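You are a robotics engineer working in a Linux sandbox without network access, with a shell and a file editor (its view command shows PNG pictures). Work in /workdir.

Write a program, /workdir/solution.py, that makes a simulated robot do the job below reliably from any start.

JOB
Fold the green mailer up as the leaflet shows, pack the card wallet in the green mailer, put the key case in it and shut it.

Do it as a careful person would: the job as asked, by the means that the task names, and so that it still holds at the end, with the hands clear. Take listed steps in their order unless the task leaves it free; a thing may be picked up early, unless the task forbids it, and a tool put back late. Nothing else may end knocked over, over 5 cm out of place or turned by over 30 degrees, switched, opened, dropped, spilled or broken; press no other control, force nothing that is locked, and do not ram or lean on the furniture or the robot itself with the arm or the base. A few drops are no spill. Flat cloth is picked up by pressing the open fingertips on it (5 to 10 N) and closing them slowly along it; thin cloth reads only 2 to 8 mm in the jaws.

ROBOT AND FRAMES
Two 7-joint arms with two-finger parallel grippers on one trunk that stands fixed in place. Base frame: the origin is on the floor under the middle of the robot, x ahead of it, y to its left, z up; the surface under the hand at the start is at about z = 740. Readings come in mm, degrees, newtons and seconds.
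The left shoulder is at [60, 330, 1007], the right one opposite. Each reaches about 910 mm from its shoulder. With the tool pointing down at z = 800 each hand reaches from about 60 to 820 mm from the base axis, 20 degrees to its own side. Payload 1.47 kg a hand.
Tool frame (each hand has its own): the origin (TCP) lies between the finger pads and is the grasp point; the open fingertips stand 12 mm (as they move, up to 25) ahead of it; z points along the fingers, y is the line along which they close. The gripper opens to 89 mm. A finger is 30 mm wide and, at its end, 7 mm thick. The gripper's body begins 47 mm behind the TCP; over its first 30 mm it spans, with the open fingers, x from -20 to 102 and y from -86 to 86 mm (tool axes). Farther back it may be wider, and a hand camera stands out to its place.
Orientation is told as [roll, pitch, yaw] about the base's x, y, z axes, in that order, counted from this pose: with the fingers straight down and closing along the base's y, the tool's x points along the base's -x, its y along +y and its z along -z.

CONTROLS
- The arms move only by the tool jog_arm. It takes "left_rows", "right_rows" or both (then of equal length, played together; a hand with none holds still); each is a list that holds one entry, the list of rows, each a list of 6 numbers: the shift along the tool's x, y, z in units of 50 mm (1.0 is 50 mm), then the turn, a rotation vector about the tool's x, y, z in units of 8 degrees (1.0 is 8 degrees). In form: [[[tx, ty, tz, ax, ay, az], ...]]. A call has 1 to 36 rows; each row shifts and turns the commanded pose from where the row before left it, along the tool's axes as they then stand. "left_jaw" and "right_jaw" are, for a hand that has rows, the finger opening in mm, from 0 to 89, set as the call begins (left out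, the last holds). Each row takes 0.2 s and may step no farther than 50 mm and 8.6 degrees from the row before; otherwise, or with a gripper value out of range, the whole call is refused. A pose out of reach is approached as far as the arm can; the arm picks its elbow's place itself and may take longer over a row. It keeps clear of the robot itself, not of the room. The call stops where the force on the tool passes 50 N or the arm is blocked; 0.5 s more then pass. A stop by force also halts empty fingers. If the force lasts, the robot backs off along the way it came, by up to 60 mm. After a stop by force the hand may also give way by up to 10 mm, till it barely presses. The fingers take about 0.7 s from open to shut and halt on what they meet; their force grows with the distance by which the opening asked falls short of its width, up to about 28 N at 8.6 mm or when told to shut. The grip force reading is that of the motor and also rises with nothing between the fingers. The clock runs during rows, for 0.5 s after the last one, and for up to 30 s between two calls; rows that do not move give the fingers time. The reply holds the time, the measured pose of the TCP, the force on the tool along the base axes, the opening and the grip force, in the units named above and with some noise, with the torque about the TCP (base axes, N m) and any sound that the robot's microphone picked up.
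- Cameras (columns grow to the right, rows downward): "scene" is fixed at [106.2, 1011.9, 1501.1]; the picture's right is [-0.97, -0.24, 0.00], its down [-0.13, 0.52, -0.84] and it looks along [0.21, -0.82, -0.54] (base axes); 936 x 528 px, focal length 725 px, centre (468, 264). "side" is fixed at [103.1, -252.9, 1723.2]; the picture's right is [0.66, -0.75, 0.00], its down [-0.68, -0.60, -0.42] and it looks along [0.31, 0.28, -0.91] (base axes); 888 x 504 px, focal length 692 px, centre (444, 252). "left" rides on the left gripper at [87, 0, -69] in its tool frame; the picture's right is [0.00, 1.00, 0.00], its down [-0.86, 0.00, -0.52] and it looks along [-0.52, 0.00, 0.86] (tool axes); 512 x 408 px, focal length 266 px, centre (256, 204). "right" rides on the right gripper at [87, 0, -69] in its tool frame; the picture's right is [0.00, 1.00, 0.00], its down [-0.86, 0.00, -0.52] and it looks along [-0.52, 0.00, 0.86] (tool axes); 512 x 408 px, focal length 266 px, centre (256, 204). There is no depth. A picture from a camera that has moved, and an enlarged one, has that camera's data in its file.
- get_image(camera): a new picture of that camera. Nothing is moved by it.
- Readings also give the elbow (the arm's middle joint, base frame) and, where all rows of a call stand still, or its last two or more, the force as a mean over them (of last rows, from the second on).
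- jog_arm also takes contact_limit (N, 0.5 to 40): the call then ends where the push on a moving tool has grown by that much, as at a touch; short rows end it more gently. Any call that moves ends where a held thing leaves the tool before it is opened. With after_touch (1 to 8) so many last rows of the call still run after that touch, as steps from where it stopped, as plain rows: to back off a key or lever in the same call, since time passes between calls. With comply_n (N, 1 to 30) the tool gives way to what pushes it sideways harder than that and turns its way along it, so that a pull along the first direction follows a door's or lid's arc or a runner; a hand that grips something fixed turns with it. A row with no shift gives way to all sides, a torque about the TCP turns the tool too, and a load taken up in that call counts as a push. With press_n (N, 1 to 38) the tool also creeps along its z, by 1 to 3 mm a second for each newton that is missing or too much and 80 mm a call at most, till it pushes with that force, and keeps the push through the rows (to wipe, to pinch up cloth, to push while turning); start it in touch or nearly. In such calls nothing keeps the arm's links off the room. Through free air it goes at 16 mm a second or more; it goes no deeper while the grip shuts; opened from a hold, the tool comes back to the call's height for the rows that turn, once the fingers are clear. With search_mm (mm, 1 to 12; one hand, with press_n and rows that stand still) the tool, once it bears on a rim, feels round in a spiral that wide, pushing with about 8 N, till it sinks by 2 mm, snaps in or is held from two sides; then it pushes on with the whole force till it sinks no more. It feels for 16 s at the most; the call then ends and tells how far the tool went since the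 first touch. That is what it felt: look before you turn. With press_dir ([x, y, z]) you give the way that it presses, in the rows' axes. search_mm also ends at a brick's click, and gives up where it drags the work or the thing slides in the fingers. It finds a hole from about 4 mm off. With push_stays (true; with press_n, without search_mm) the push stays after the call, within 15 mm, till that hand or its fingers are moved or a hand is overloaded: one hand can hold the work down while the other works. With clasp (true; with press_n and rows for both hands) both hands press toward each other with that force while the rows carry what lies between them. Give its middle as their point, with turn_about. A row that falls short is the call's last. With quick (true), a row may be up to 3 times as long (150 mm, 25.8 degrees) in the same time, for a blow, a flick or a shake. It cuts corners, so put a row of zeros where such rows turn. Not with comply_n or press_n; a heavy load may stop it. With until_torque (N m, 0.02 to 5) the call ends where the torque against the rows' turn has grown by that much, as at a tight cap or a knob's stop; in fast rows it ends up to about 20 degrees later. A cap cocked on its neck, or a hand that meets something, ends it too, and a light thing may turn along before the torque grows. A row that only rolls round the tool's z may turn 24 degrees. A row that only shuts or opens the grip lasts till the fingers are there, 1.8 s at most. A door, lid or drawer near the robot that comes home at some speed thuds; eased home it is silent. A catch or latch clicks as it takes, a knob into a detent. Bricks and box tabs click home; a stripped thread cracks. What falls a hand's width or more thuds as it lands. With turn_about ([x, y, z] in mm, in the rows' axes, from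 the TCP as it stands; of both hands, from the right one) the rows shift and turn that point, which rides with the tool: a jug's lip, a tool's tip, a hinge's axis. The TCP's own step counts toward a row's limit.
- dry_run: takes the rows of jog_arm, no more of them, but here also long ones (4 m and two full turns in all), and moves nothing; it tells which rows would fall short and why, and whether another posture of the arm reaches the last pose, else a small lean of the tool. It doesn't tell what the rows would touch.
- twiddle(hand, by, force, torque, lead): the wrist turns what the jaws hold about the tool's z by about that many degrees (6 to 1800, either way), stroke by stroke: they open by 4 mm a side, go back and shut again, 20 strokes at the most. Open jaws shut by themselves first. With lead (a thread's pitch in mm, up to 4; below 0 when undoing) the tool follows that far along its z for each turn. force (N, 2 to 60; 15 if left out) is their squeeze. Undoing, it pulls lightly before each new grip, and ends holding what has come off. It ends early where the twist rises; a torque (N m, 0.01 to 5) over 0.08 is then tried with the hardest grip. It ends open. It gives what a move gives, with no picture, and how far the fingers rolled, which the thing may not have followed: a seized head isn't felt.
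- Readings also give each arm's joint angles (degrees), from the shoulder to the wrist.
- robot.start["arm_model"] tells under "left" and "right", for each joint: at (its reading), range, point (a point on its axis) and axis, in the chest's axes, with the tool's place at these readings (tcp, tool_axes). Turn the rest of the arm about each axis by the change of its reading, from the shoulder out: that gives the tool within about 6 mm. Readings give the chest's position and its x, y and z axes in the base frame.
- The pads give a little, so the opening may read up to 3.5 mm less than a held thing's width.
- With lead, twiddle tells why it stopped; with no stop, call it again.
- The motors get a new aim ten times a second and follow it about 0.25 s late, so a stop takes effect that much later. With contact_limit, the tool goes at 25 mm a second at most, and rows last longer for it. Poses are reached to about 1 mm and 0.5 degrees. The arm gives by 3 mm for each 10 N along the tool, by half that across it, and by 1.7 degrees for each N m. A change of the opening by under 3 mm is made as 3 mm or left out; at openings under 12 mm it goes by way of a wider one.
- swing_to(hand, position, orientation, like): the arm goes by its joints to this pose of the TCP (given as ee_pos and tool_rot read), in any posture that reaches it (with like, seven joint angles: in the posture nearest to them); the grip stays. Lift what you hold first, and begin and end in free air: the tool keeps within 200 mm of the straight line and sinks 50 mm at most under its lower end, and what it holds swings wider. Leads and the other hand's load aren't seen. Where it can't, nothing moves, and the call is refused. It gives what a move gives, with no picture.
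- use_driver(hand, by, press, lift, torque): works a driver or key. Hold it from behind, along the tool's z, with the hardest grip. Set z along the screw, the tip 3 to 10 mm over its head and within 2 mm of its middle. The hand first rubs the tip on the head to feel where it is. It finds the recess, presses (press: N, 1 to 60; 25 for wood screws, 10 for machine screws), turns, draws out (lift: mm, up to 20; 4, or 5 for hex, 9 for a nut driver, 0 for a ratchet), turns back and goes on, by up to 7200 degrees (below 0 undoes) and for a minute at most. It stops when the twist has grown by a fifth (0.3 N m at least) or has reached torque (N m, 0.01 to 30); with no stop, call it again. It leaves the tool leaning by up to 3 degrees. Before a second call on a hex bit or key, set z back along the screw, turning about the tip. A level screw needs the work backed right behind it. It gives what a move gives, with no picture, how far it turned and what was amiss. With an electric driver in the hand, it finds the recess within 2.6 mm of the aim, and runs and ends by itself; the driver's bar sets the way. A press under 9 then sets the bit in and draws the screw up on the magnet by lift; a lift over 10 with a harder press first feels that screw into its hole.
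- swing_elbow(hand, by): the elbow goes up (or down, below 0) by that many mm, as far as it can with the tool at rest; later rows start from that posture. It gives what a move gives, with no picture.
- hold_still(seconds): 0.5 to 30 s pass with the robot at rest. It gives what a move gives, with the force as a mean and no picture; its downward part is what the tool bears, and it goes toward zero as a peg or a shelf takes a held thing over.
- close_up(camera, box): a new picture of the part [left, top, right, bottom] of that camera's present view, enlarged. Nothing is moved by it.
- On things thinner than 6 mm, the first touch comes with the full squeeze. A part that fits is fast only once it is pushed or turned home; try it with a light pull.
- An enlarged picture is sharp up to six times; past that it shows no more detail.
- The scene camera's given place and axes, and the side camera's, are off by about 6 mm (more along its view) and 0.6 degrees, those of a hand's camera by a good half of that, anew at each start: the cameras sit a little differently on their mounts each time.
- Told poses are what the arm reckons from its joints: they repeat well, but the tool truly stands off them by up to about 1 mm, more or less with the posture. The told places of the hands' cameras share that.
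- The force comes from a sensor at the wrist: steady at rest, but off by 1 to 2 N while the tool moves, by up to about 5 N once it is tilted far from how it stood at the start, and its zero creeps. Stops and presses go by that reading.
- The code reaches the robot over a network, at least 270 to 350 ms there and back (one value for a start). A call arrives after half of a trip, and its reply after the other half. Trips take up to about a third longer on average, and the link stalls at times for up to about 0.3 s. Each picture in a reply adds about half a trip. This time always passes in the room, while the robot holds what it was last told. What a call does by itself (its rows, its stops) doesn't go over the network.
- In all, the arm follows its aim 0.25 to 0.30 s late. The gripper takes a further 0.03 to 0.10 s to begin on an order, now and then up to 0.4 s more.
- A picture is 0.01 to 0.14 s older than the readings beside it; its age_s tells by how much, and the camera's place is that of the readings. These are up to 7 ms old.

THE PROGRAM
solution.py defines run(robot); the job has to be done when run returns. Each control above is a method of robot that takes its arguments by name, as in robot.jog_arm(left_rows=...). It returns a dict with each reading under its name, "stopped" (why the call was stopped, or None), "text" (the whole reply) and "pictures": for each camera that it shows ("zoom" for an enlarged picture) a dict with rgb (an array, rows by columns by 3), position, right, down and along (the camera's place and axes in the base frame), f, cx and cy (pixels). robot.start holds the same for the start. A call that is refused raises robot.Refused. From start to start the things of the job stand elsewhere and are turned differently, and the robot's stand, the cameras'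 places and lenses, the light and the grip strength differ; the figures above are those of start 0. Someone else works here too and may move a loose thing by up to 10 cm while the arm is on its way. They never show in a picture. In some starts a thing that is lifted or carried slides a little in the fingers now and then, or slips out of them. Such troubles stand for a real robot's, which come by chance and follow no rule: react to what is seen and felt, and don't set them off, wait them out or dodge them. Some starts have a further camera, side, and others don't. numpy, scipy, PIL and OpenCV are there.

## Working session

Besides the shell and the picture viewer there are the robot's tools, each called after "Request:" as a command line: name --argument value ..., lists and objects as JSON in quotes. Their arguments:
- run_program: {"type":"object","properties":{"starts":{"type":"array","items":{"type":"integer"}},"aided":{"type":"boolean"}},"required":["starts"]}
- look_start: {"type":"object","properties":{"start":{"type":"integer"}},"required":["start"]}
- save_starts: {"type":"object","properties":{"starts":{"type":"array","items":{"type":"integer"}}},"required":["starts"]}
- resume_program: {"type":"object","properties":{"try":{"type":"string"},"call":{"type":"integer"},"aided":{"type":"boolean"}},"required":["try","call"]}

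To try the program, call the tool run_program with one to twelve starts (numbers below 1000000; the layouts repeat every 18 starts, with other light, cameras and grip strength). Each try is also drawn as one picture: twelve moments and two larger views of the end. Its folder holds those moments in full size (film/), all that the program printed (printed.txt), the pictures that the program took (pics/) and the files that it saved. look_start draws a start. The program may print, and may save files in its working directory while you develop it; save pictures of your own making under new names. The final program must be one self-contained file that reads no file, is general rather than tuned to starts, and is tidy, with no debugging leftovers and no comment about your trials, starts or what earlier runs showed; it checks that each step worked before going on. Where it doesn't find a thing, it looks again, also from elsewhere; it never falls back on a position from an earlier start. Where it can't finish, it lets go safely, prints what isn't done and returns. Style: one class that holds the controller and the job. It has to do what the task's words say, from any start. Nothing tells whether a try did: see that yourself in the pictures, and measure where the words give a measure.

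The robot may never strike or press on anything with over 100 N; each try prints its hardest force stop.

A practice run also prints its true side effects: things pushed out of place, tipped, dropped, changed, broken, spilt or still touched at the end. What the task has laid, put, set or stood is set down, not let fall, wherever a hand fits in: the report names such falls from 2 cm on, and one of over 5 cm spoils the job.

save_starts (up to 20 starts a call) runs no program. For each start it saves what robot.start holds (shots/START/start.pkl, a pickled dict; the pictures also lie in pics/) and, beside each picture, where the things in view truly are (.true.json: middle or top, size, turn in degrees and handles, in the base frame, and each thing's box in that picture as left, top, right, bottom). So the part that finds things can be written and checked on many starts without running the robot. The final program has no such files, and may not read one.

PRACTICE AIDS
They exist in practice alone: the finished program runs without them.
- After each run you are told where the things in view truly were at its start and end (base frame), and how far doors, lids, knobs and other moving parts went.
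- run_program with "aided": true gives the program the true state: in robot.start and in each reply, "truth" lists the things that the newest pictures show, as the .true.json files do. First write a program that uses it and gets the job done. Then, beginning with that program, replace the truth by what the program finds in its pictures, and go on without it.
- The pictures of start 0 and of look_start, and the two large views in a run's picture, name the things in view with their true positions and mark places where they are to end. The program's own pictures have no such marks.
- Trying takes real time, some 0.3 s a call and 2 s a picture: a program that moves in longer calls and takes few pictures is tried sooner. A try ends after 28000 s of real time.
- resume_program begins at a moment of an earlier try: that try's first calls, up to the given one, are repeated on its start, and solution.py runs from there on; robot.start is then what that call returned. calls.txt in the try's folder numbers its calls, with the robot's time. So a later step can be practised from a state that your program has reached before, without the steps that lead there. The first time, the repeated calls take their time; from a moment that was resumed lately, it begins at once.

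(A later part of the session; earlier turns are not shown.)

Request:
run_program --starts '[44,50,52,54,56,57,60,62,63,65,66,69]' --aided true

```text
start 44: the program ran to its end; ended at 1275 s after 430 calls; force stops 0; side effects: none; picture: runs/064_start44/film.png
truly, at the start (base frame, mm): green mailer middle [338.0, -3.0, 741.0], turned -102.0 degrees; card wallet middle [589.0, 237.0, 748.0], turned 137.0 degrees; green mailer inside top [342.0, -4.0, 743.0], turned -102.0 degrees; key case middle [339.0, -270.0, 748.0], turned -30.0 degrees; thread reel middle [560.0, 365.0, 764.0], turned -90.0 degrees; green mailer right back ear middle [395.0, -129.0, 741.0], turned to 0.0 degrees (shut 90.0, open 0.0); green mailer right lid wing middle [478.0, -136.0, 741.0], turned to 0.0 degrees (shut 90.0, open 0.0); leather jaw cover middle [465.0, 375.0, 751.0], turned -102.0 degrees; green mailer left inner wall middle [376.0, 177.0, 741.0], turned to 0.0 degrees (shut 90.0, open 0.0); green mailer right wall top middle [306.0, -152.0, 741.0], turned to 0.0 degrees (shut 90.0, open 0.0); green mailer right inner wall middle [299.0, -183.0, 741.0], turned to 0.0 degrees (shut 90.0, open 0.0); green mailer right outer wall middle [313.0, -121.0, 741.0], turned to -0.0 degrees (shut 90.0, open 0.0); green mailer left back ear middle [441.0, 88.0, 741.0], turned to 0.0 degrees (shut 90.0, open 0.0); green mailer left wall top middle [370.0, 146.0, 741.0], turned to 0.0 degrees (shut 90.0, open 0.0); green mailer left lid wing middle [520.0, 61.0, 741.0], turned to 0.0 degrees (shut 90.0, open 0.0); thread reel middle [560.0, 440.0, 764.0], turned -90.0 degrees
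truly, at the end (base frame, mm): green mailer middle [457.0, -7.0, 741.0], turned -85.0 degrees; card wallet middle [456.0, -5.0, 751.0], turned 4.0 degrees; green mailer inside top [461.0, -6.0, 743.0], turned -85.0 degrees; key case middle [457.0, -8.0, 767.0], turned -176.0 degrees; green mailer left wall top middle [450.0, 81.0, 799.0], turned to 91.6 degrees (shut 90.0, open 0.0); green mailer right wall top middle [464.0, -94.0, 800.0], turned to 86.1 degrees (shut 90.0, open 0.0); green mailer left lid wing middle [451.0, 73.0, 776.0], turned to 90.4 degrees (shut 90.0, open 0.0); green mailer right lid wing middle [464.0, -85.0, 776.0], turned to 91.0 degrees (shut 90.0, open 0.0); green mailer left outer wall middle [450.0, 84.0, 771.0], turned to 89.5 degrees (shut 90.0, open 0.0); green mailer right outer wall middle [464.0, -97.0, 771.0], turned to 89.5 degrees (shut 90.0, open 0.0); green mailer left inner wall middle [450.0, 77.0, 771.0], turned to 87.7 degrees (shut 90.0, open 0.0); green mailer right inner wall middle [464.0, -90.0, 771.0], turned to 93.2 degrees (shut 90.0, open 0.0); green mailer left back ear middle [480.0, 83.0, 769.0], turned to 89.5 degrees (shut 90.0, open 0.0); green mailer right front ear middle [433.0, -96.0, 769.0], turned to 89.5 degrees (shut 90.0, open 0.0); green mailer left front ear middle [419.0, 78.0, 769.0], turned to 89.5 degrees (shut 90.0, open 0.0); green mailer lid middle [457.0, -6.0, 797.0], turned to 91.2 degrees (shut 90.0, open 0.0)
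truly, parts that move: green mailer right back ear turns from 90 (shut) to 0 (open) degrees: 0 at the start, -27.9 to 149.7 on the way, 89.5 at the end; green mailer right lid wing turns from 90 (shut) to 0 (open) degrees: 0 at the start, -24.4 to 152.9 on the way, 91 at the end; green mailer left inner wall turns from 90 (shut) to 0 (open) degrees: 0 at the start, 0 to 109.2 on the way, 87.7 at the end; green mailer right wall top turns from 90 (shut) to 0 (open) degrees: 0 at the start, 0 to 99.2 on the way, 86.1 at the end; green mailer right inner wall turns from 90 (shut) to 0 (open) degrees: 0 at the start, 0 to 108.7 on the way, 93.2 at the end; green mailer right outer wall turns from 90 (shut) to 0 (open) degrees: -0 at the start, -0 to 90.4 on the way, 89.5 at the end; green mailer left back ear turns from 90 (shut) to 0 (open) degrees: 0 at the start, -27.9 to 150.5 on the way, 89.5 at the end; green mailer left wall top turns from 90 (shut) to 0 (open) degrees: 0 at the start, -0.4 to 93.9 on the way, 91.6 at the end
done: the mailer is folded, packed and shut

start 50: the program ran to its end; ended at 413 s after 147 calls; force stops 0; side effects: none; picture: runs/064_start50/film.png
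truly, at the start (base frame, mm): green mailer middle [418.0, -25.0, 741.0], turned -103.0 degrees; card wallet middle [575.0, 175.0, 748.0], turned 4.0 degrees; green mailer inside top [422.0, -26.0, 743.0], turned -103.0 degrees; key case middle [648.0, -266.0, 748.0], turned -94.0 degrees; green mailer left inner wall middle [459.0, 154.0, 741.0], turned to 0.0 degrees (shut 90.0, open 0.0); green mailer left wall top middle [452.0, 123.0, 741.0], turned to 0.0 degrees (shut 90.0, open 0.0); green mailer left outer wall middle [445.0, 92.0, 741.0], turned to -0.0 degrees (shut 90.0, open 0.0); green mailer left front ear middle [363.0, 101.0, 741.0], turned to -0.0 degrees (shut 90.0, open 0.0); green mailer left back ear middle [522.0, 65.0, 741.0], turned to 0.0 degrees (shut 90.0, open 0.0); pin knob middle [430.0, 328.0, 749.0], turned 90.0 degrees; leather jaw cover middle [515.0, 325.0, 751.0], turned -102.0 degrees; green mailer front wall middle [337.0, -7.0, 741.0], turned to 0.0 degrees (shut 90.0, open 0.0); green mailer right lid wing middle [556.0, -160.0, 741.0], turned to 0.0 degrees (shut 90.0, open 0.0); green mailer left lid wing middle [601.0, 36.0, 741.0], turned to 0.0 degrees (shut 90.0, open 0.0); green mailer back wall middle [499.0, -44.0, 741.0], turned to -0.0 degrees (shut 90.0, open 0.0); thread reel middle [610.0, 315.0, 764.0], turned -90.0 degrees
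truly, at the end (base frame, mm): green mailer middle [405.0, -11.0, 741.0], turned -104.0 degrees; card wallet middle [575.0, 175.0, 748.0], turned 4.0 degrees; green mailer inside top [409.0, -12.0, 743.0], turned -104.0 degrees; key case middle [648.0, -266.0, 748.0], turned -94.0 degrees; green mailer tuck flap middle [534.0, -43.0, 908.0], turned to 1.1 degrees (shut 90.0, open 0.0); green mailer right lid wing middle [468.0, -130.0, 844.0], turned to 1.4 degrees (shut 90.0, open 0.0); green mailer left lid wing middle [517.0, 65.0, 843.0], turned to 0.0 degrees (shut 90.0, open 0.0); green mailer lid middle [492.0, -32.0, 843.0], turned to -26.9 degrees (shut 90.0, open 0.0); green mailer right back ear middle [439.0, -133.0, 768.0], turned to -13.4 degrees (shut 90.0, open 0.0); green mailer left front ear middle [373.0, 111.0, 769.0], turned to -13.4 degrees (shut 90.0, open 0.0); green mailer left back ear middle [493.0, 81.0, 768.0], turned to -13.4 degrees (shut 90.0, open 0.0); green mailer right front ear middle [319.0, -103.0, 769.0], turned to -13.4 degrees (shut 90.0, open 0.0); green mailer left wall top middle [442.0, 137.0, 742.0], turned to -0.3 degrees (shut 90.0, open 0.0); green mailer right wall top middle [368.0, -158.0, 742.0], turned to -0.0 degrees (shut 90.0, open 0.0); green mailer left outer wall middle [434.0, 106.0, 742.0], turned to 0.0 degrees (shut 90.0, open 0.0); green mailer right outer wall middle [376.0, -127.0, 742.0], turned to 0.0 degrees (shut 90.0, open 0.0)
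truly, parts that move: green mailer left inner wall turns from 90 (shut) to 0 (open) degrees: 0 at the start, 0 to 0.4 on the way, 0.3 at the end; green mailer left wall top turns from 90 (shut) to 0 (open) degrees: 0 at the start, -0.3 to 0 on the way, -0.3 at the end; green mailer left outer wall turns from 90 (shut) to 0 (open) degrees: -0 at the start, -0 to -0 on the way, 0 at the end; green mailer left front ear turns from 90 (shut) to 0 (open) degrees: -0 at the start, -27.9 to -0 on the way, -13.4 at the end; green mailer left back ear turns from 90 (shut) to 0 (open) degrees: 0 at the start, -27.9 to 0 on the way, -13.4 at the end; green mailer front wall turns from 90 (shut) to 0 (open) degrees: 0 at the start, 0 to 146.7 on the way, 87.4 at the end; green mailer right lid wing turns from 90 (shut) to 0 (open) degrees: 0 at the start, -0.5 to 14.2 on the way, 1.4 at the end; green mailer left lid wing turns from 90 (shut) to 0 (open) degrees: 0 at the start, 0 to 0 on the way, 0 at the end
the key case was not found; not done: the ears, the side walls, packing the card wallet and the key case, shutting the mailer

start 52: the program ran to its end; ended at 1477 s after 504 calls; force stops 0; side effects: none; picture: runs/064_start52/film.png
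truly, at the start (base frame, mm): green mailer middle [433.0, 20.0, 741.0], turned -105.0 degrees; card wallet middle [582.0, 304.0, 748.0], turned 17.0 degrees; green mailer inside top [437.0, 19.0, 743.0], turned -105.0 degrees; key case middle [452.0, -232.0, 748.0], turned -95.0 degrees; green mailer right wall top middle [395.0, -128.0, 741.0], turned to 0.0 degrees (shut 90.0, open 0.0); green mailer right inner wall middle [387.0, -158.0, 741.0], turned to 0.0 degrees (shut 90.0, open 0.0); green mailer right back ear middle [484.0, -108.0, 741.0], turned to 0.0 degrees (shut 90.0, open 0.0); green mailer right outer wall middle [403.0, -96.0, 741.0], turned to -0.0 degrees (shut 90.0, open 0.0); green mailer right lid wing middle [568.0, -119.0, 741.0], turned to 0.0 degrees (shut 90.0, open 0.0); green mailer right front ear middle [326.0, -67.0, 741.0], turned to -0.0 degrees (shut 90.0, open 0.0); green mailer left inner wall middle [480.0, 198.0, 741.0], turned to 0.0 degrees (shut 90.0, open 0.0); green mailer left front ear middle [382.0, 148.0, 741.0], turned to -0.0 degrees (shut 90.0, open 0.0); green mailer left wall top middle [472.0, 167.0, 741.0], turned to 0.0 degrees (shut 90.0, open 0.0); green mailer back wall middle [514.0, -1.0, 741.0], turned to -0.0 degrees (shut 90.0, open 0.0); green mailer left outer wall middle [464.0, 136.0, 741.0], turned to -0.0 degrees (shut 90.0, open 0.0); green mailer lid middle [593.0, -22.0, 741.0], turned to -0.0 degrees (shut 90.0, open 0.0)
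truly, at the end (base frame, mm): green mailer middle [448.0, 12.0, 741.0], turned -89.0 degrees; card wallet middle [447.0, 13.0, 751.0], turned 1.0 degrees; green mailer inside top [452.0, 12.0, 743.0], turned -89.0 degrees; key case middle [450.0, 11.0, 767.0], turned 2.0 degrees; green mailer right wall top middle [450.0, -76.0, 800.0], turned to 89.4 degrees (shut 90.0, open 0.0); green mailer left wall top middle [447.0, 99.0, 800.0], turned to 89.8 degrees (shut 90.0, open 0.0); green mailer right lid wing middle [451.0, -68.0, 776.0], turned to 90.7 degrees (shut 90.0, open 0.0); green mailer left lid wing middle [448.0, 91.0, 776.0], turned to 90.7 degrees (shut 90.0, open 0.0); green mailer right outer wall middle [450.0, -79.0, 771.0], turned to 89.5 degrees (shut 90.0, open 0.0); green mailer left outer wall middle [446.0, 103.0, 771.0], turned to 89.5 degrees (shut 90.0, open 0.0); green mailer right inner wall middle [450.0, -72.0, 771.0], turned to 89.9 degrees (shut 90.0, open 0.0); green mailer left inner wall middle [447.0, 95.0, 771.0], turned to 89.5 degrees (shut 90.0, open 0.0); green mailer left back ear middle [476.0, 100.0, 769.0], turned to 89.5 degrees (shut 90.0, open 0.0); green mailer right back ear middle [480.0, -75.0, 769.0], turned to 89.5 degrees (shut 90.0, open 0.0); green mailer right front ear middle [420.0, -77.0, 769.0], turned to 89.5 degrees (shut 90.0, open 0.0); green mailer left front ear middle [416.0, 99.0, 769.0], turned to 89.5 degrees (shut 90.0, open 0.0)
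truly, parts that move: green mailer right wall top turns from 90 (shut) to 0 (open) degrees: 0 at the start, 0 to 93.9 on the way, 89.4 at the end; green mailer right inner wall turns from 90 (shut) to 0 (open) degrees: 0 at the start, 0 to 109.7 on the way, 89.9 at the end; green mailer right back ear turns from 90 (shut) to 0 (open) degrees: 0 at the start, -27.9 to 150.3 on the way, 89.5 at the end; green mailer right outer wall turns from 90 (shut) to 0 (open) degrees: -0 at the start, -0 to 90.4 on the way, 89.5 at the end; green mailer right lid wing turns from 90 (shut) to 0 (open) degrees: 0 at the start, -1.8 to 152.7 on the way, 90.7 at the end; green mailer right front ear turns from 90 (shut) to 0 (open) degrees: -0 at the start, -25.5 to 155.1 on the way, 89.5 at the end; green mailer left inner wall turns from 90 (shut) to 0 (open) degrees: 0 at the start, 0 to 108.2 on the way, 89.5 at the end; green mailer left front ear turns from 90 (shut) to 0 (open) degrees: -0 at the start, -25.5 to 151.6 on the way, 89.5 at the end
while trying to lay the key case in its place: the key case has moved
while trying to lay the key case in its place: the key case has moved
while trying to lay the key case in its place: the key case has moved
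while trying to lay the key case in its place: the key case has moved
while trying to lay the key case in its place: the key case has moved
done: the mailer is folded, packed and shut

start 54: the program ran to its end; ended at 1371 s after 460 calls; force stops 0; side effects: none; picture: runs/064_start54/film.png
truly, at the start (base frame, mm): green mailer middle [333.0, -56.0, 741.0], turned -60.0 degrees; card wallet middle [410.0, 237.0, 748.0], turned 119.0 degrees; green mailer inside top [337.0, -54.0, 743.0], turned -60.0 degrees; key case middle [569.0, -315.0, 748.0], turned -119.0 degrees; green mailer right inner wall middle [425.0, -215.0, 741.0], turned to 0.0 degrees (shut 90.0, open 0.0); green mailer right wall top middle [409.0, -188.0, 741.0], turned to 0.0 degrees (shut 90.0, open 0.0); green mailer right outer wall middle [393.0, -160.0, 741.0], turned to -0.0 degrees (shut 90.0, open 0.0); green mailer right front ear middle [317.0, -193.0, 741.0], turned to -0.0 degrees (shut 90.0, open 0.0); green mailer right back ear middle [459.0, -111.0, 741.0], turned to 0.0 degrees (shut 90.0, open 0.0); green mailer left back ear middle [349.0, 81.0, 741.0], turned to 0.0 degrees (shut 90.0, open 0.0); green mailer left lid wing middle [426.0, 114.0, 741.0], turned to 0.0 degrees (shut 90.0, open 0.0); green mailer back wall middle [405.0, -14.0, 741.0], turned to -0.0 degrees (shut 90.0, open 0.0); green mailer lid middle [476.0, 26.0, 741.0], turned to -0.0 degrees (shut 90.0, open 0.0); green mailer left outer wall middle [274.0, 49.0, 741.0], turned to -0.0 degrees (shut 90.0, open 0.0); green mailer left wall top middle [257.0, 77.0, 741.0], turned to 0.0 degrees (shut 90.0, open 0.0); green mailer left inner wall middle [242.0, 104.0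, 741.0], turned to 0.0 degrees (shut 90.0, open 0.0)
truly, at the end (base frame, mm): green mailer middle [446.0, -22.0, 741.0], turned -89.0 degrees; card wallet middle [444.0, -22.0, 751.0], turned 1.0 degrees; green mailer inside top [450.0, -22.0, 743.0], turned -89.0 degrees; key case middle [446.0, -22.0, 767.0], turned 1.0 degrees; green mailer left wall top middle [445.0, 66.0, 800.0], turned to 89.6 degrees (shut 90.0, open 0.0); green mailer right wall top middle [447.0, -110.0, 800.0], turned to 90.4 degrees (shut 90.0, open 0.0); green mailer left lid wing middle [445.0, 57.0, 776.0], turned to 91.0 degrees (shut 90.0, open 0.0); green mailer right lid wing middle [447.0, -101.0, 776.0], turned to 92.5 degrees (shut 90.0, open 0.0); green mailer left outer wall middle [445.0, 69.0, 771.0], turned to 89.5 degrees (shut 90.0, open 0.0); green mailer right outer wall middle [447.0, -113.0, 771.0], turned to 89.5 degrees (shut 90.0, open 0.0); green mailer left inner wall middle [445.0, 62.0, 771.0], turned to 89.7 degrees (shut 90.0, open 0.0); green mailer right inner wall middle [447.0, -106.0, 771.0], turned to 88.9 degrees (shut 90.0, open 0.0); green mailer left back ear middle [474.0, 66.0, 769.0], turned to 89.5 degrees (shut 90.0, open 0.0); green mailer right back ear middle [477.0, -109.0, 769.0], turned to 89.5 degrees (shut 90.0, open 0.0); green mailer right front ear middle [416.0, -110.0, 769.0], turned to 89.5 degrees (shut 90.0, open 0.0); green mailer left front ear middle [414.0, 65.0, 769.0], turned to 89.5 degrees (shut 90.0, open 0.0)
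truly, parts that move: green mailer right inner wall turns from 90 (shut) to 0 (open) degrees: 0 at the start, 0 to 109.7 on the way, 88.9 at the end; green mailer right wall top turns from 90 (shut) to 0 (open) degrees: 0 at the start, -0.3 to 98.9 on the way, 90.4 at the end; green mailer right outer wall turns from 90 (shut) to 0 (open) degrees: -0 at the start, -0 to 90.4 on the way, 89.5 at the end; green mailer right front ear turns from 90 (shut) to 0 (open) degrees: -0 at the start, -26.9 to 150.7 on the way, 89.5 at the end; green mailer right back ear turns from 90 (shut) to 0 (open) degrees: 0 at the start, -44.7 to 150.8 on the way, 89.5 at the end; green mailer left back ear turns from 90 (shut) to 0 (open) degrees: 0 at the start, -44.7 to 150.1 on the way, 89.5 at the end; green mailer left lid wing turns from 90 (shut) to 0 (open) degrees: 0 at the start, -18.9 to 152.9 on the way, 91 at the end; green mailer back wall turns from 90 (shut) to 0 (open) degrees: -0 at the start, -0 to 150.9 on the way, 91.3 at the end
while trying to lay the key case in its place: the key case is not between the fingers
while trying to lay the key case in its place: stopped in row 5 (right hand): the held thing left the tool; the commanded pose is now the measured one
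done: the mailer is folded, packed and shut

start 56: the program ran to its end; ended at 1280 s after 436 calls; force stops 0; side effects: none; picture: runs/064_start56/film.png
truly, at the start (base frame, mm): green mailer middle [367.0, 10.0, 741.0], turned -123.0 degrees; card wallet middle [290.0, 297.0, 748.0], turned -24.0 degrees; green mailer inside top [371.0, 8.0, 743.0], turned -123.0 degrees; key case middle [307.0, -258.0, 748.0], turned 104.0 degrees; green mailer right lid wing middle [452.0, -164.0, 741.0], turned to 0.0 degrees (shut 90.0, open 0.0); green mailer right back ear middle [376.0, -127.0, 741.0], turned to 0.0 degrees (shut 90.0, open 0.0); green mailer lid middle [506.0, -78.0, 741.0], turned to -0.0 degrees (shut 90.0, open 0.0); green mailer back wall middle [438.0, -35.0, 741.0], turned to -0.0 degrees (shut 90.0, open 0.0); green mailer tuck flap middle [571.0, -120.0, 741.0], turned to -0.0 degrees (shut 90.0, open 0.0); green mailer right outer wall middle [303.0, -91.0, 741.0], turned to -0.0 degrees (shut 90.0, open 0.0); green mailer right wall top middle [285.0, -118.0, 741.0], turned to 0.0 degrees (shut 90.0, open 0.0); green mailer right inner wall middle [268.0, -145.0, 741.0], turned to 0.0 degrees (shut 90.0, open 0.0); green mailer left wall top middle [450.0, 138.0, 741.0], turned to 0.0 degrees (shut 90.0, open 0.0); green mailer left inner wall middle [467.0, 165.0, 741.0], turned to 0.0 degrees (shut 90.0, open 0.0); green mailer left outer wall middle [432.0, 111.0, 741.0], turned to -0.0 degrees (shut 90.0, open 0.0); green mailer left lid wing middle [561.0, 6.0, 741.0], turned to 0.0 degrees (shut 90.0, open 0.0)
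truly, at the end (base frame, mm): green mailer middle [453.0, 0.0, 741.0], turned -90.0 degrees; card wallet middle [452.0, 0.0, 751.0], turned 1.0 degrees; green mailer inside top [457.0, 0.0, 743.0], turned -90.0 degrees; key case middle [454.0, -2.0, 767.0], turned 1.0 degrees; green mailer right wall top middle [453.0, -87.0, 800.0], turned to 87.9 degrees (shut 90.0, open 0.0); green mailer left wall top middle [452.0, 88.0, 799.0], turned to 92.5 degrees (shut 90.0, open 0.0); green mailer left lid wing middle [453.0, 80.0, 776.0], turned to 90.5 degrees (shut 90.0, open 0.0); green mailer right lid wing middle [454.0, -79.0, 776.0], turned to 90.4 degrees (shut 90.0, open 0.0); green mailer left outer wall middle [452.0, 91.0, 771.0], turned to 89.5 degrees (shut 90.0, open 0.0); green mailer right outer wall middle [453.0, -91.0, 771.0], turned to 89.5 degrees (shut 90.0, open 0.0); green mailer right inner wall middle [453.0, -84.0, 771.0], turned to 91.4 degrees (shut 90.0, open 0.0); green mailer left inner wall middle [452.0, 84.0, 771.0], turned to 86.7 degrees (shut 90.0, open 0.0); green mailer left back ear middle [482.0, 88.0, 769.0], turned to 89.5 degrees (shut 90.0, open 0.0); green mailer right back ear middle [483.0, -87.0, 769.0], turned to 89.5 degrees (shut 90.0, open 0.0); green mailer left front ear middle [422.0, 88.0, 769.0], turned to 89.5 degrees (shut 90.0, open 0.0); green mailer right front ear middle [422.0, -87.0, 769.0], turned to 89.5 degrees (shut 90.0, open 0.0)
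truly, parts that move: green mailer right lid wing turns from 90 (shut) to 0 (open) degrees: 0 at the start, -11.2 to 152.2 on the way, 90.4 at the end; green mailer right back ear turns from 90 (shut) to 0 (open) degrees: 0 at the start, -44.8 to 150.1 on the way, 89.5 at the end; green mailer lid turns from 90 (shut) to 0 (open) degrees: -0 at the start, -64.9 to 91.2 on the way, 91.2 at the end; green mailer back wall turns from 90 (shut) to 0 (open) degrees: -0 at the start, -0 to 150.9 on the way, 91.3 at the end; green mailer tuck flap turns from 90 (shut) to 0 (open) degrees: -0 at the start, -0 to 115.5 on the way, 88.3 at the end; green mailer right outer wall turns from 90 (shut) to 0 (open) degrees: -0 at the start, -0 to 90.5 on the way, 89.5 at the end; green mailer right wall top turns from 90 (shut) to 0 (open) degrees: 0 at the start, 0 to 98.3 on the way, 87.9 at the end; green mailer right inner wall turns from 90 (shut) to 0 (open) degrees: 0 at the start, 0 to 109.8 on the way, 91.4 at the end
on the way up: out of reach
on the way up: out of reach
on the way up: out of reach
done: the mailer is folded, packed and shut

start 57: the program ran to its end; ended at 1499 s after 490 calls; force stops 0; side effects: none; picture: runs/064_start57/film.png
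truly, at the start (base frame, mm): green mailer middle [373.0, -58.0, 741.0], turned -68.0 degrees; card wallet middle [485.0, 215.0, 748.0], turned -97.0 degrees; green mailer inside top [376.0, -56.0, 743.0], turned -68.0 degrees; key case middle [608.0, -229.0, 748.0], turned -134.0 degrees; green mailer left lid wing middle [489.0, 97.0, 741.0], turned to 0.0 degrees (shut 90.0, open 0.0); green mailer left back ear middle [407.0, 76.0, 741.0], turned to 0.0 degrees (shut 90.0, open 0.0); green mailer right lid wing middle [563.0, -90.0, 741.0], turned to 0.0 degrees (shut 90.0, open 0.0); green mailer right back ear middle [490.0, -131.0, 741.0], turned to 0.0 degrees (shut 90.0, open 0.0); green mailer right inner wall middle [441.0, -229.0, 741.0], turned to 0.0 degrees (shut 90.0, open 0.0); green mailer left inner wall middle [304.0, 113.0, 741.0], turned to 0.0 degrees (shut 90.0, open 0.0); green mailer left wall top middle [316.0, 84.0, 741.0], turned to 0.0 degrees (shut 90.0, open 0.0); green mailer left outer wall middle [328.0, 54.0, 741.0], turned to -0.0 degrees (shut 90.0, open 0.0); leather jaw cover middle [465.0, 325.0, 751.0], turned -102.0 degrees; green mailer right wall top middle [429.0, -199.0, 741.0], turned to 0.0 degrees (shut 90.0, open 0.0); pin knob middle [380.0, 328.0, 749.0], turned 90.0 degrees; thread reel middle [560.0, 315.0, 764.0], turned -90.0 degrees
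truly, at the end (base frame, mm): green mailer middle [468.0, -10.0, 741.0], turned -96.0 degrees; card wallet middle [467.0, -9.0, 751.0], turned 173.0 degrees; green mailer inside top [472.0, -10.0, 743.0], turned -96.0 degrees; key case middle [468.0, -8.0, 767.0], turned 174.0 degrees; green mailer right wall top middle [459.0, -97.0, 799.0], turned to 93.0 degrees (shut 90.0, open 0.0); green mailer left wall top middle [477.0, 77.0, 800.0], turned to 86.0 degrees (shut 90.0, open 0.0); green mailer right lid wing middle [461.0, -89.0, 776.0], turned to 88.9 degrees (shut 90.0, open 0.0); green mailer left lid wing middle [477.0, 69.0, 776.0], turned to 90.6 degrees (shut 90.0, open 0.0); green mailer right outer wall middle [458.0, -100.0, 771.0], turned to 89.5 degrees (shut 90.0, open 0.0); green mailer left outer wall middle [477.0, 81.0, 771.0], turned to 89.5 degrees (shut 90.0, open 0.0); green mailer left inner wall middle [476.0, 74.0, 771.0], turned to 93.2 degrees (shut 90.0, open 0.0); green mailer right inner wall middle [459.0, -93.0, 771.0], turned to 86.3 degrees (shut 90.0, open 0.0); green mailer right back ear middle [488.0, -100.0, 769.0], turned to 89.5 degrees (shut 90.0, open 0.0); green mailer left front ear middle [446.0, 80.0, 769.0], turned to 89.5 degrees (shut 90.0, open 0.0); green mailer right front ear middle [428.0, -94.0, 769.0], turned to 89.5 degrees (shut 90.0, open 0.0); green mailer left back ear middle [506.0, 74.0, 769.0], turned to 89.5 degrees (shut 90.0, open 0.0)
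truly, parts that move: green mailer left lid wing turns from 90 (shut) to 0 (open) degrees: 0 at the start, -20.1 to 153 on the way, 90.6 at the end; green mailer left back ear turns from 90 (shut) to 0 (open) degrees: 0 at the start, -30.1 to 148.5 on the way, 89.5 at the end; green mailer right lid wing turns from 90 (shut) to 0 (open) degrees: 0 at the start, -1.5 to 149.5 on the way, 88.9 at the end; green mailer right back ear turns from 90 (shut) to 0 (open) degrees: 0 at the start, -30.1 to 148.1 on the way, 89.5 at the end; green mailer right inner wall turns from 90 (shut) to 0 (open) degrees: 0 at the start, 0 to 99.2 on the way, 86.3 at the end; green mailer left inner wall turns from 90 (shut) to 0 (open) degrees: 0 at the start, 0 to 109.7 on the way, 93.2 at the end; green mailer left wall top turns from 90 (shut) to 0 (open) degrees: 0 at the start, 0 to 94.4 on the way, 86 at the end; green mailer left outer wall turns from 90 (shut) to 0 (open) degrees: -0 at the start, -0 to 90.5 on the way, 89.5 at the end
done: the mailer is folded, packed and shut

start 60: the program ran to its end; ended at 1512 s after 508 calls; force stops 0; side effects: none; picture: runs/064_start60/film.png
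truly, at the start (base frame, mm): green mailer middle [318.0, -7.0, 741.0], turned -86.0 degrees; card wallet middle [538.0, 249.0, 748.0], turned -118.0 degrees; green mailer inside top [322.0, -7.0, 743.0], turned -86.0 degrees; key case middle [476.0, -215.0, 748.0], turned 104.0 degrees; green mailer left back ear middle [392.0, 109.0, 741.0], turned to 0.0 degrees (shut 90.0, open 0.0); green mailer left lid wing middle [476.0, 104.0, 741.0], turned to 0.0 degrees (shut 90.0, open 0.0); green mailer left wall top middle [308.0, 145.0, 741.0], turned to 0.0 degrees (shut 90.0, open 0.0); green mailer left inner wall middle [306.0, 177.0, 741.0], turned to 0.0 degrees (shut 90.0, open 0.0); green mailer left outer wall middle [310.0, 113.0, 741.0], turned to -0.0 degrees (shut 90.0, open 0.0); green mailer lid middle [482.0, 3.0, 741.0], turned to -0.0 degrees (shut 90.0, open 0.0); green mailer back wall middle [401.0, -2.0, 741.0], turned to -0.0 degrees (shut 90.0, open 0.0); green mailer right back ear middle [406.0, -113.0, 741.0], turned to 0.0 degrees (shut 90.0, open 0.0); thread reel middle [510.0, 365.0, 764.0], turned -90.0 degrees; green mailer right lid wing middle [489.0, -97.0, 741.0], turned to 0.0 degrees (shut 90.0, open 0.0); green mailer tuck flap middle [559.0, 8.0, 741.0], turned to -0.0 degrees (shut 90.0, open 0.0); leather jaw cover middle [415.0, 375.0, 751.0], turned -102.0 degrees
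truly, at the end (base frame, mm): green mailer middle [439.0, 21.0, 741.0], turned -96.0 degrees; card wallet middle [438.0, 22.0, 751.0], turned -6.0 degrees; green mailer inside top [443.0, 21.0, 743.0], turned -96.0 degrees; key case middle [439.0, 20.0, 767.0], turned -7.0 degrees; green mailer left wall top middle [448.0, 108.0, 800.0], turned to 87.9 degrees (shut 90.0, open 0.0); green mailer right wall top middle [431.0, -66.0, 799.0], turned to 92.8 degrees (shut 90.0, open 0.0); green mailer right lid wing middle [432.0, -58.0, 776.0], turned to 90.1 degrees (shut 90.0, open 0.0); green mailer left lid wing middle [448.0, 100.0, 776.0], turned to 91.2 degrees (shut 90.0, open 0.0); green mailer right outer wall middle [430.0, -70.0, 771.0], turned to 89.5 degrees (shut 90.0, open 0.0); green mailer left outer wall middle [448.0, 112.0, 771.0], turned to 89.5 degrees (shut 90.0, open 0.0); green mailer left inner wall middle [447.0, 105.0, 771.0], turned to 91.4 degrees (shut 90.0, open 0.0); green mailer right inner wall middle [431.0, -62.0, 771.0], turned to 86.5 degrees (shut 90.0, open 0.0); green mailer right back ear middle [460.0, -69.0, 769.0], turned to 89.5 degrees (shut 90.0, open 0.0); green mailer left front ear middle [417.0, 111.0, 769.0], turned to 89.5 degrees (shut 90.0, open 0.0); green mailer left back ear middle [477.0, 105.0, 769.0], turned to 89.5 degrees (shut 90.0, open 0.0); green mailer lid middle [440.0, 21.0, 797.0], turned to 91.5 degrees (shut 90.0, open 0.0)
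truly, parts that move: green mailer left back ear turns from 90 (shut) to 0 (open) degrees: 0 at the start, -36.2 to 150.5 on the way, 89.5 at the end; green mailer left lid wing turns from 90 (shut) to 0 (open) degrees: 0 at the start, -28.2 to 153.3 on the way, 91.2 at the end; green mailer left wall top turns from 90 (shut) to 0 (open) degrees: 0 at the start, 0 to 96.2 on the way, 87.9 at the end; green mailer left inner wall turns from 90 (shut) to 0 (open) degrees: 0 at the start, 0 to 109.7 on the way, 91.4 at the end; green mailer left outer wall turns from 90 (shut) to 0 (open) degrees: -0 at the start, -0 to 90.4 on the way, 89.5 at the end; green mailer lid turns from 90 (shut) to 0 (open) degrees: -0 at the start, -61.5 to 91.5 on the way, 91.5 at the end; green mailer back wall turns from 90 (shut) to 0 (open) degrees: -0 at the start, -0 to 148.8 on the way, 90.9 at the end; green mailer right back ear turns from 90 (shut) to 0 (open) degrees: 0 at the start, -36.2 to 150.4 on the way, 89.5 at the end
could not shut the lid; not done: shutting the mailer

start 62: the program ran to its end; ended at 1659 s after 577 calls; force stops 0; side effects: none; picture: runs/064_start62/film.png
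truly, at the start (base frame, mm): green mailer middle [338.0, -3.0, 741.0], turned -102.0 degrees; card wallet middle [589.0, 237.0, 748.0], turned 137.0 degrees; green mailer inside top [342.0, -4.0, 743.0], turned -102.0 degrees; key case middle [339.0, -270.0, 748.0], turned -30.0 degrees; wedge middle [330.0, 668.0, 775.0], turned -90.0 degrees; stitching pony base middle [485.0, 655.0, 761.0], turned -90.0 degrees; needle case middle [330.0, 718.0, 778.0], turned -90.0 degrees; reel pin middle [330.0, 766.0, 785.0], turned -90.0 degrees; leather washer middle [378.0, 585.0, 757.0], turned -90.0 degrees; pin rack middle [330.0, 740.0, 752.0], turned -90.0 degrees; green mailer right back ear middle [395.0, -129.0, 741.0], turned to 0.0 degrees (shut 90.0, open 0.0); green mailer right lid wing middle [478.0, -136.0, 741.0], turned to 0.0 degrees (shut 90.0, open 0.0); beeswax block middle [380.0, 513.0, 752.0], turned -102.0 degrees; green mailer right inner wall middle [299.0, -183.0, 741.0], turned to 0.0 degrees (shut 90.0, open 0.0); green mailer right wall top middle [306.0, -152.0, 741.0], turned to 0.0 degrees (shut 90.0, open 0.0); green mailer right outer wall middle [313.0, -121.0, 741.0], turned to -0.0 degrees (shut 90.0, open 0.0)
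truly, at the end (base frame, mm): green mailer middle [457.0, 16.0, 741.0], turned -95.0 degrees; card wallet middle [459.0, 20.0, 751.0], turned 175.0 degrees; green mailer inside top [461.0, 16.0, 743.0], turned -95.0 degrees; key case middle [459.0, 15.0, 767.0], turned -5.0 degrees; green mailer left wall top middle [464.0, 104.0, 800.0], turned to 81.1 degrees (shut 90.0, open 0.0); green mailer right wall top middle [450.0, -71.0, 799.0], turned to 91.7 degrees (shut 90.0, open 0.0); green mailer left lid wing middle [464.0, 95.0, 776.0], turned to 91.3 degrees (shut 90.0, open 0.0); green mailer right lid wing middle [452.0, -63.0, 776.0], turned to 91.6 degrees (shut 90.0, open 0.0); green mailer left outer wall middle [465.0, 107.0, 771.0], turned to 89.6 degrees (shut 90.0, open 0.0); green mailer left inner wall middle [464.0, 100.0, 772.0], turned to 98.1 degrees (shut 90.0, open 0.0); green mailer right outer wall middle [450.0, -75.0, 771.0], turned to 89.5 degrees (shut 90.0, open 0.0); green mailer right inner wall middle [450.0, -67.0, 771.0], turned to 87.6 degrees (shut 90.0, open 0.0); green mailer right back ear middle [480.0, -74.0, 769.0], turned to 89.5 degrees (shut 90.0, open 0.0); green mailer left front ear middle [434.0, 106.0, 769.0], turned to 89.5 degrees (shut 90.0, open 0.0); green mailer left back ear middle [494.0, 101.0, 769.0], turned to 89.5 degrees (shut 90.0, open 0.0); green mailer lid middle [458.0, 16.0, 797.0], turned to 91.2 degrees (shut 90.0, open 0.0)
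truly, parts that move: green mailer right back ear turns from 90 (shut) to 0 (open) degrees: 0 at the start, -28.4 to 148.5 on the way, 89.5 at the end; green mailer right lid wing turns from 90 (shut) to 0 (open) degrees: 0 at the start, -1.8 to 153.9 on the way, 91.6 at the end; green mailer right inner wall turns from 90 (shut) to 0 (open) degrees: 0 at the start, 0 to 109 on the way, 87.6 at the end; green mailer right wall top turns from 90 (shut) to 0 (open) degrees: 0 at the start, 0 to 93.8 on the way, 91.7 at the end; green mailer right outer wall turns from 90 (shut) to 0 (open) degrees: -0 at the start, -0 to 90.5 on the way, 89.5 at the end; green mailer back wall turns from 90 (shut) to 0 (open) degrees: -0 at the start, -0 to 147.1 on the way, 90.7 at the end; green mailer left back ear turns from 90 (shut) to 0 (open) degrees: 0 at the start, -28.4 to 152.4 on the way, 89.5 at the end; green mailer lid turns from 90 (shut) to 0 (open) degrees: -0 at the start, -58.9 to 91.2 on the way, 91.2 at the end
the left wall stands, but not both of its tabs were heard to click
done: the mailer is folded, packed and shut

start 63: the program ran to its end; ended at 1386 s after 480 calls; force stops 0; side effects: none; picture: runs/064_start63/film.png
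truly, at the start (base frame, mm): green mailer middle [379.0, -17.0, 741.0], turned -82.0 degrees; card wallet middle [428.0, 242.0, 748.0], turned -52.0 degrees; green mailer inside top [383.0, -16.0, 743.0], turned -82.0 degrees; key case middle [421.0, -318.0, 748.0], turned 10.0 degrees; green mailer left back ear middle [445.0, 104.0, 741.0], turned to 0.0 degrees (shut 90.0, open 0.0); green mailer left wall top middle [358.0, 134.0, 741.0], turned to 0.0 degrees (shut 90.0, open 0.0); green mailer left inner wall middle [354.0, 165.0, 741.0], turned to 0.0 degrees (shut 90.0, open 0.0); green mailer left outer wall middle [363.0, 102.0, 741.0], turned to -0.0 degrees (shut 90.0, open 0.0); green mailer left lid wing middle [529.0, 105.0, 741.0], turned to 0.0 degrees (shut 90.0, open 0.0); leather jaw cover middle [465.0, 325.0, 751.0], turned -102.0 degrees; green mailer back wall middle [461.0, -6.0, 741.0], turned to -0.0 degrees (shut 90.0, open 0.0); green mailer left front ear middle [283.0, 82.0, 741.0], turned to -0.0 degrees (shut 90.0, open 0.0); thread reel middle [560.0, 315.0, 764.0], turned -90.0 degrees; pin knob middle [380.0, 328.0, 749.0], turned 90.0 degrees; green mailer lid middle [542.0, 5.0, 741.0], turned to -0.0 degrees (shut 90.0, open 0.0); green mailer right wall top middle [399.0, -168.0, 741.0], turned to 0.0 degrees (shut 90.0, open 0.0)
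truly, at the end (base frame, mm): green mailer middle [460.0, -64.0, 741.0], turned -85.0 degrees; card wallet middle [459.0, -60.0, 751.0], turned -173.0 degrees; green mailer inside top [464.0, -64.0, 743.0], turned -85.0 degrees; key case middle [462.0, -66.0, 767.0], turned -174.0 degrees; green mailer left wall top middle [453.0, 23.0, 799.0], turned to 91.3 degrees (shut 90.0, open 0.0); green mailer right wall top middle [467.0, -151.0, 800.0], turned to 86.1 degrees (shut 90.0, open 0.0); green mailer left lid wing middle [454.0, 15.0, 776.0], turned to 89.8 degrees (shut 90.0, open 0.0); green mailer right lid wing middle [467.0, -143.0, 776.0], turned to 91.6 degrees (shut 90.0, open 0.0); green mailer left outer wall middle [452.0, 27.0, 771.0], turned to 89.5 degrees (shut 90.0, open 0.0); green mailer right outer wall middle [467.0, -155.0, 771.0], turned to 89.5 degrees (shut 90.0, open 0.0); green mailer left inner wall middle [453.0, 20.0, 771.0], turned to 88.0 degrees (shut 90.0, open 0.0); green mailer right inner wall middle [467.0, -148.0, 771.0], turned to 93.1 degrees (shut 90.0, open 0.0); green mailer left back ear middle [482.0, 26.0, 769.0], turned to 89.5 degrees (shut 90.0, open 0.0); green mailer right front ear middle [437.0, -154.0, 769.0], turned to 89.5 degrees (shut 90.0, open 0.0); green mailer left front ear middle [422.0, 21.0, 769.0], turned to 89.5 degrees (shut 90.0, open 0.0); green mailer right back ear middle [497.0, -149.0, 769.0], turned to 89.5 degrees (shut 90.0, open 0.0)
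truly, parts that move: green mailer left back ear turns from 90 (shut) to 0 (open) degrees: 0 at the start, -27.9 to 147.3 on the way, 89.5 at the end; green mailer left wall top turns from 90 (shut) to 0 (open) degrees: 0 at the start, 0 to 93.9 on the way, 91.3 at the end; green mailer left inner wall turns from 90 (shut) to 0 (open) degrees: 0 at the start, 0 to 109.9 on the way, 88 at the end; green mailer left outer wall turns from 90 (shut) to 0 (open) degrees: -0 at the start, -0 to 90.5 on the way, 89.5 at the end; green mailer left lid wing turns from 90 (shut) to 0 (open) degrees: 0 at the start, -23.8 to 151.1 on the way, 89.8 at the end; green mailer back wall turns from 90 (shut) to 0 (open) degrees: -0 at the start, -0 to 146.8 on the way, 91.2 at the end; green mailer left front ear turns from 90 (shut) to 0 (open) degrees: -0 at the start, -27.6 to 155.8 on the way, 89.5 at the end; green mailer lid turns from 90 (shut) to 0 (open) degrees: -0 at the start, -58.3 to 91.5 on the way, 91.5 at the end
done: the mailer is folded, packed and shut

start 65: the program ran to its end; ended at 1293 s after 448 calls; force stops 0; side effects: none; picture: runs/064_start65/film.png
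truly, at the start (base frame, mm): green mailer middle [359.0, 15.0, 741.0], turned -87.0 degrees; card wallet middle [308.0, 282.0, 748.0], turned 128.0 degrees; green mailer inside top [363.0, 15.0, 743.0], turned -87.0 degrees; key case middle [400.0, -258.0, 748.0], turned -178.0 degrees; green mailer right inner wall middle [367.0, -169.0, 741.0], turned to 0.0 degrees (shut 90.0, open 0.0); green mailer right wall top middle [366.0, -137.0, 741.0], turned to 0.0 degrees (shut 90.0, open 0.0); green mailer right back ear middle [446.0, -92.0, 741.0], turned to 0.0 degrees (shut 90.0, open 0.0); green mailer right outer wall middle [365.0, -105.0, 741.0], turned to -0.0 degrees (shut 90.0, open 0.0); green mailer left outer wall middle [354.0, 135.0, 741.0], turned to -0.0 degrees (shut 90.0, open 0.0); green mailer left wall top middle [352.0, 167.0, 741.0], turned to 0.0 degrees (shut 90.0, open 0.0); green mailer left inner wall middle [351.0, 199.0, 741.0], turned to 0.0 degrees (shut 90.0, open 0.0); green mailer left back ear middle [436.0, 130.0, 741.0], turned to 0.0 degrees (shut 90.0, open 0.0); green mailer left front ear middle [273.0, 122.0, 741.0], turned to -0.0 degrees (shut 90.0, open 0.0); green mailer right lid wing middle [529.0, -78.0, 741.0], turned to 0.0 degrees (shut 90.0, open 0.0); green mailer right front ear middle [283.0, -100.0, 741.0], turned to -0.0 degrees (shut 90.0, open 0.0); green mailer back wall middle [442.0, 19.0, 741.0], turned to -0.0 degrees (shut 90.0, open 0.0)
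truly, at the end (base frame, mm): green mailer middle [461.0, 3.0, 741.0], turned -86.0 degrees; card wallet middle [460.0, 1.0, 751.0], turned -175.0 degrees; green mailer inside top [465.0, 3.0, 743.0], turned -86.0 degrees; key case middle [462.0, 1.0, 767.0], turned 5.0 degrees; green mailer right wall top middle [467.0, -85.0, 800.0], turned to 85.6 degrees (shut 90.0, open 0.0); green mailer left wall top middle [455.0, 90.0, 799.0], turned to 92.3 degrees (shut 90.0, open 0.0); green mailer left lid wing middle [456.0, 82.0, 776.0], turned to 89.0 degrees (shut 90.0, open 0.0); green mailer right lid wing middle [467.0, -77.0, 776.0], turned to 89.6 degrees (shut 90.0, open 0.0); green mailer left outer wall middle [455.0, 93.0, 771.0], turned to 89.5 degrees (shut 90.0, open 0.0); green mailer right outer wall middle [468.0, -88.0, 771.0], turned to 89.5 degrees (shut 90.0, open 0.0); green mailer right inner wall middle [467.0, -81.0, 772.0], turned to 93.7 degrees (shut 90.0, open 0.0); green mailer left inner wall middle [455.0, 86.0, 771.0], turned to 87.0 degrees (shut 90.0, open 0.0); green mailer left back ear middle [484.0, 92.0, 769.0], turned to 89.5 degrees (shut 90.0, open 0.0); green mailer right front ear middle [437.0, -87.0, 769.0], turned to 89.5 degrees (shut 90.0, open 0.0); green mailer right back ear middle [497.0, -83.0, 769.0], turned to 89.5 degrees (shut 90.0, open 0.0); green mailer left front ear middle [424.0, 88.0, 769.0], turned to 89.5 degrees (shut 90.0, open 0.0)
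truly, parts that move: green mailer right inner wall turns from 90 (shut) to 0 (open) degrees: 0 at the start, 0 to 109.8 on the way, 93.7 at the end; green mailer right wall top turns from 90 (shut) to 0 (open) degrees: 0 at the start, -0.3 to 91.8 on the way, 85.6 at the end; green mailer right back ear turns from 90 (shut) to 0 (open) degrees: 0 at the start, -27.9 to 150.2 on the way, 89.5 at the end; green mailer right outer wall turns from 90 (shut) to 0 (open) degrees: -0 at the start, -0 to 90.5 on the way, 89.5 at the end; green mailer left outer wall turns from 90 (shut) to 0 (open) degrees: -0 at the start, -0 to 90.4 on the way, 89.5 at the end; green mailer left wall top turns from 90 (shut) to 0 (open) degrees: 0 at the start, 0 to 99.3 on the way, 92.3 at the end; green mailer left inner wall turns from 90 (shut) to 0 (open) degrees: 0 at the start, 0 to 109.4 on the way, 87 at the end; green mailer left back ear turns from 90 (shut) to 0 (open) degrees: 0 at the start, -27.9 to 148.2 on the way, 89.5 at the end
done: the mailer is folded, packed and shut

start 66: the program ran to its end; ended at 1265 s after 428 calls; force stops 0; side effects: none; picture: runs/064_start66/film.png
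truly, at the start (base frame, mm): green mailer middle [315.0, -13.0, 741.0], turned -109.0 degrees; card wallet middle [462.0, 236.0, 748.0], turned -93.0 degrees; green mailer inside top [319.0, -14.0, 743.0], turned -109.0 degrees; key case middle [316.0, -259.0, 748.0], turned 99.0 degrees; green mailer left back ear middle [428.0, 66.0, 741.0], turned to 0.0 degrees (shut 90.0, open 0.0); green mailer left inner wall middle [374.0, 162.0, 741.0], turned to 0.0 degrees (shut 90.0, open 0.0); green mailer left wall top middle [364.0, 132.0, 741.0], turned to 0.0 degrees (shut 90.0, open 0.0); green mailer left outer wall middle [354.0, 101.0, 741.0], turned to -0.0 degrees (shut 90.0, open 0.0); green mailer left lid wing middle [504.0, 30.0, 741.0], turned to 0.0 degrees (shut 90.0, open 0.0); green mailer right lid wing middle [439.0, -161.0, 741.0], turned to 0.0 degrees (shut 90.0, open 0.0); green mailer left front ear middle [273.0, 119.0, 741.0], turned to -0.0 degrees (shut 90.0, open 0.0); green mailer back wall middle [394.0, -39.0, 741.0], turned to -0.0 degrees (shut 90.0, open 0.0); green mailer right back ear middle [357.0, -144.0, 741.0], turned to 0.0 degrees (shut 90.0, open 0.0); green mailer lid middle [471.0, -66.0, 741.0], turned to -0.0 degrees (shut 90.0, open 0.0); mailer leaflet middle [734.0, 92.0, 873.0], turned -74.0 degrees; thread reel middle [510.0, 365.0, 764.0], turned -90.0 degrees
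truly, at the end (base frame, mm): green mailer middle [439.0, -15.0, 741.0], turned -89.0 degrees; card wallet middle [440.0, -16.0, 751.0], turned 1.0 degrees; green mailer inside top [443.0, -15.0, 743.0], turned -89.0 degrees; key case middle [442.0, -14.0, 767.0], turned 1.0 degrees; green mailer right wall top middle [441.0, -103.0, 799.0], turned to 91.2 degrees (shut 90.0, open 0.0); green mailer left wall top middle [438.0, 73.0, 800.0], turned to 90.4 degrees (shut 90.0, open 0.0); green mailer right lid wing middle [441.0, -94.0, 776.0], turned to 91.7 degrees (shut 90.0, open 0.0); green mailer left lid wing middle [439.0, 65.0, 776.0], turned to 89.7 degrees (shut 90.0, open 0.0); green mailer right outer wall middle [441.0, -106.0, 771.0], turned to 89.5 degrees (shut 90.0, open 0.0); green mailer left outer wall middle [438.0, 76.0, 771.0], turned to 89.5 degrees (shut 90.0, open 0.0); green mailer right inner wall middle [441.0, -99.0, 771.0], turned to 88.1 degrees (shut 90.0, open 0.0); green mailer left inner wall middle [438.0, 69.0, 771.0], turned to 88.8 degrees (shut 90.0, open 0.0); green mailer right back ear middle [470.0, -102.0, 769.0], turned to 89.5 degrees (shut 90.0, open 0.0); green mailer left back ear middle [468.0, 73.0, 769.0], turned to 89.5 degrees (shut 90.0, open 0.0); green mailer right front ear middle [410.0, -103.0, 769.0], turned to 89.5 degrees (shut 90.0, open 0.0); green mailer left front ear middle [408.0, 72.0, 769.0], turned to 89.5 degrees (shut 90.0, open 0.0)
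truly, parts that move: green mailer left back ear turns from 90 (shut) to 0 (open) degrees: 0 at the start, -46 to 150.7 on the way, 89.5 at the end; green mailer left inner wall turns from 90 (shut) to 0 (open) degrees: 0 at the start, 0 to 109.4 on the way, 88.8 at the end; green mailer left wall top turns from 90 (shut) to 0 (open) degrees: 0 at the start, -0.3 to 99 on the way, 90.4 at the end; green mailer left outer wall turns from 90 (shut) to 0 (open) degrees: -0 at the start, -0 to 90.4 on the way, 89.5 at the end; green mailer left lid wing turns from 90 (shut) to 0 (open) degrees: 0 at the start, -26.4 to 150.9 on the way, 89.7 at the end; green mailer right lid wing turns from 90 (shut) to 0 (open) degrees: 0 at the start, -13.9 to 154.3 on the way, 91.7 at the end; green mailer left front ear turns from 90 (shut) to 0 (open) degrees: -0 at the start, -27.9 to 154.2 on the way, 89.5 at the end; green mailer back wall turns from 90 (shut) to 0 (open) degrees: -0 at the start, -0 to 151.2 on the way, 91.3 at the end
done: the mailer is folded, packed and shut

start 69: the program ran to its end; ended at 1325 s after 463 calls; force stops 0; side effects: none; picture: runs/064_start69/film.png
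truly, at the start (base frame, mm): green mailer middle [319.0, -57.0, 741.0], turned -72.0 degrees; card wallet middle [446.0, 218.0, 748.0], turned -164.0 degrees; green mailer inside top [323.0, -56.0, 743.0], turned -72.0 degrees; key case middle [332.0, -326.0, 748.0], turned 24.0 degrees; green mailer left lid wing middle [446.0, 89.0, 741.0], turned to 0.0 degrees (shut 90.0, open 0.0); green mailer left back ear middle [363.0, 73.0, 741.0], turned to 0.0 degrees (shut 90.0, open 0.0); green mailer lid middle [476.0, -7.0, 741.0], turned to -0.0 degrees (shut 90.0, open 0.0); green mailer tuck flap middle [550.0, 16.0, 741.0], turned to -0.0 degrees (shut 90.0, open 0.0); green mailer back wall middle [399.0, -32.0, 741.0], turned to -0.0 degrees (shut 90.0, open 0.0); green mailer left outer wall middle [283.0, 57.0, 741.0], turned to -0.0 degrees (shut 90.0, open 0.0); green mailer left wall top middle [273.0, 88.0, 741.0], turned to 0.0 degrees (shut 90.0, open 0.0); thread reel middle [510.0, 315.0, 764.0], turned -90.0 degrees; green mailer left inner wall middle [263.0, 118.0, 741.0], turned to 0.0 degrees (shut 90.0, open 0.0); leather jaw cover middle [415.0, 325.0, 751.0], turned -102.0 degrees; green mailer right lid wing middle [507.0, -103.0, 741.0], turned to 0.0 degrees (shut 90.0, open 0.0); green mailer right inner wall middle [375.0, -233.0, 741.0], turned to 0.0 degrees (shut 90.0, open 0.0)
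truly, at the end (base frame, mm): green mailer middle [445.0, -55.0, 741.0], turned -90.0 degrees; card wallet middle [444.0, -50.0, 751.0], turned 179.0 degrees; green mailer inside top [449.0, -55.0, 743.0], turned -90.0 degrees; key case middle [446.0, -54.0, 767.0], turned 179.0 degrees; green mailer right wall top middle [444.0, -143.0, 799.0], turned to 91.4 degrees (shut 90.0, open 0.0); green mailer left wall top middle [446.0, 33.0, 800.0], turned to 88.5 degrees (shut 90.0, open 0.0); green mailer right lid wing middle [445.0, -135.0, 776.0], turned to 89.9 degrees (shut 90.0, open 0.0); green mailer left lid wing middle [446.0, 24.0, 776.0], turned to 90.3 degrees (shut 90.0, open 0.0); green mailer right outer wall middle [444.0, -146.0, 771.0], turned to 89.5 degrees (shut 90.0, open 0.0); green mailer left outer wall middle [446.0, 36.0, 771.0], turned to 89.5 degrees (shut 90.0, open 0.0); green mailer left inner wall middle [446.0, 29.0, 771.0], turned to 90.8 degrees (shut 90.0, open 0.0); green mailer right inner wall middle [445.0, -139.0, 771.0], turned to 87.8 degrees (shut 90.0, open 0.0); green mailer right back ear middle [474.0, -143.0, 769.0], turned to 89.5 degrees (shut 90.0, open 0.0); green mailer left back ear middle [475.0, 32.0, 769.0], turned to 89.5 degrees (shut 90.0, open 0.0); green mailer right front ear middle [414.0, -143.0, 769.0], turned to 89.5 degrees (shut 90.0, open 0.0); green mailer left front ear middle [415.0, 33.0, 769.0], turned to 89.5 degrees (shut 90.0, open 0.0)
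truly, parts that move: green mailer left lid wing turns from 90 (shut) to 0 (open) degrees: 0 at the start, -24.8 to 151.9 on the way, 90.3 at the end; green mailer left back ear turns from 90 (shut) to 0 (open) degrees: 0 at the start, -41.4 to 150.6 on the way, 89.5 at the end; green mailer lid turns from 90 (shut) to 0 (open) degrees: -0 at the start, -62.3 to 91.2 on the way, 91.2 at the end; green mailer tuck flap turns from 90 (shut) to 0 (open) degrees: -0 at the start, -0 to 116.5 on the way, 88.3 at the end; green mailer back wall turns from 90 (shut) to 0 (open) degrees: -0 at the start, -0 to 150.1 on the way, 91.3 at the end; green mailer left outer wall turns from 90 (shut) to 0 (open) degrees: -0 at the start, -0 to 90.5 on the way, 89.5 at the end; green mailer left wall top turns from 90 (shut) to 0 (open) degrees: 0 at the start, 0 to 99.3 on the way, 88.5 at the end; green mailer left inner wall turns from 90 (shut) to 0 (open) degrees: 0 at the start, 0 to 98.5 on the way, 90.8 at the end
while trying to lay the key case in its place: stopped in row 14 (right hand): the held thing left the tool; the commanded pose is now the measured one
while trying to lay the key case in its place: stopped in row 5 (right hand): the held thing left the tool; the commanded pose is now the measured one
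done: the mailer is folded, packed and shut
```

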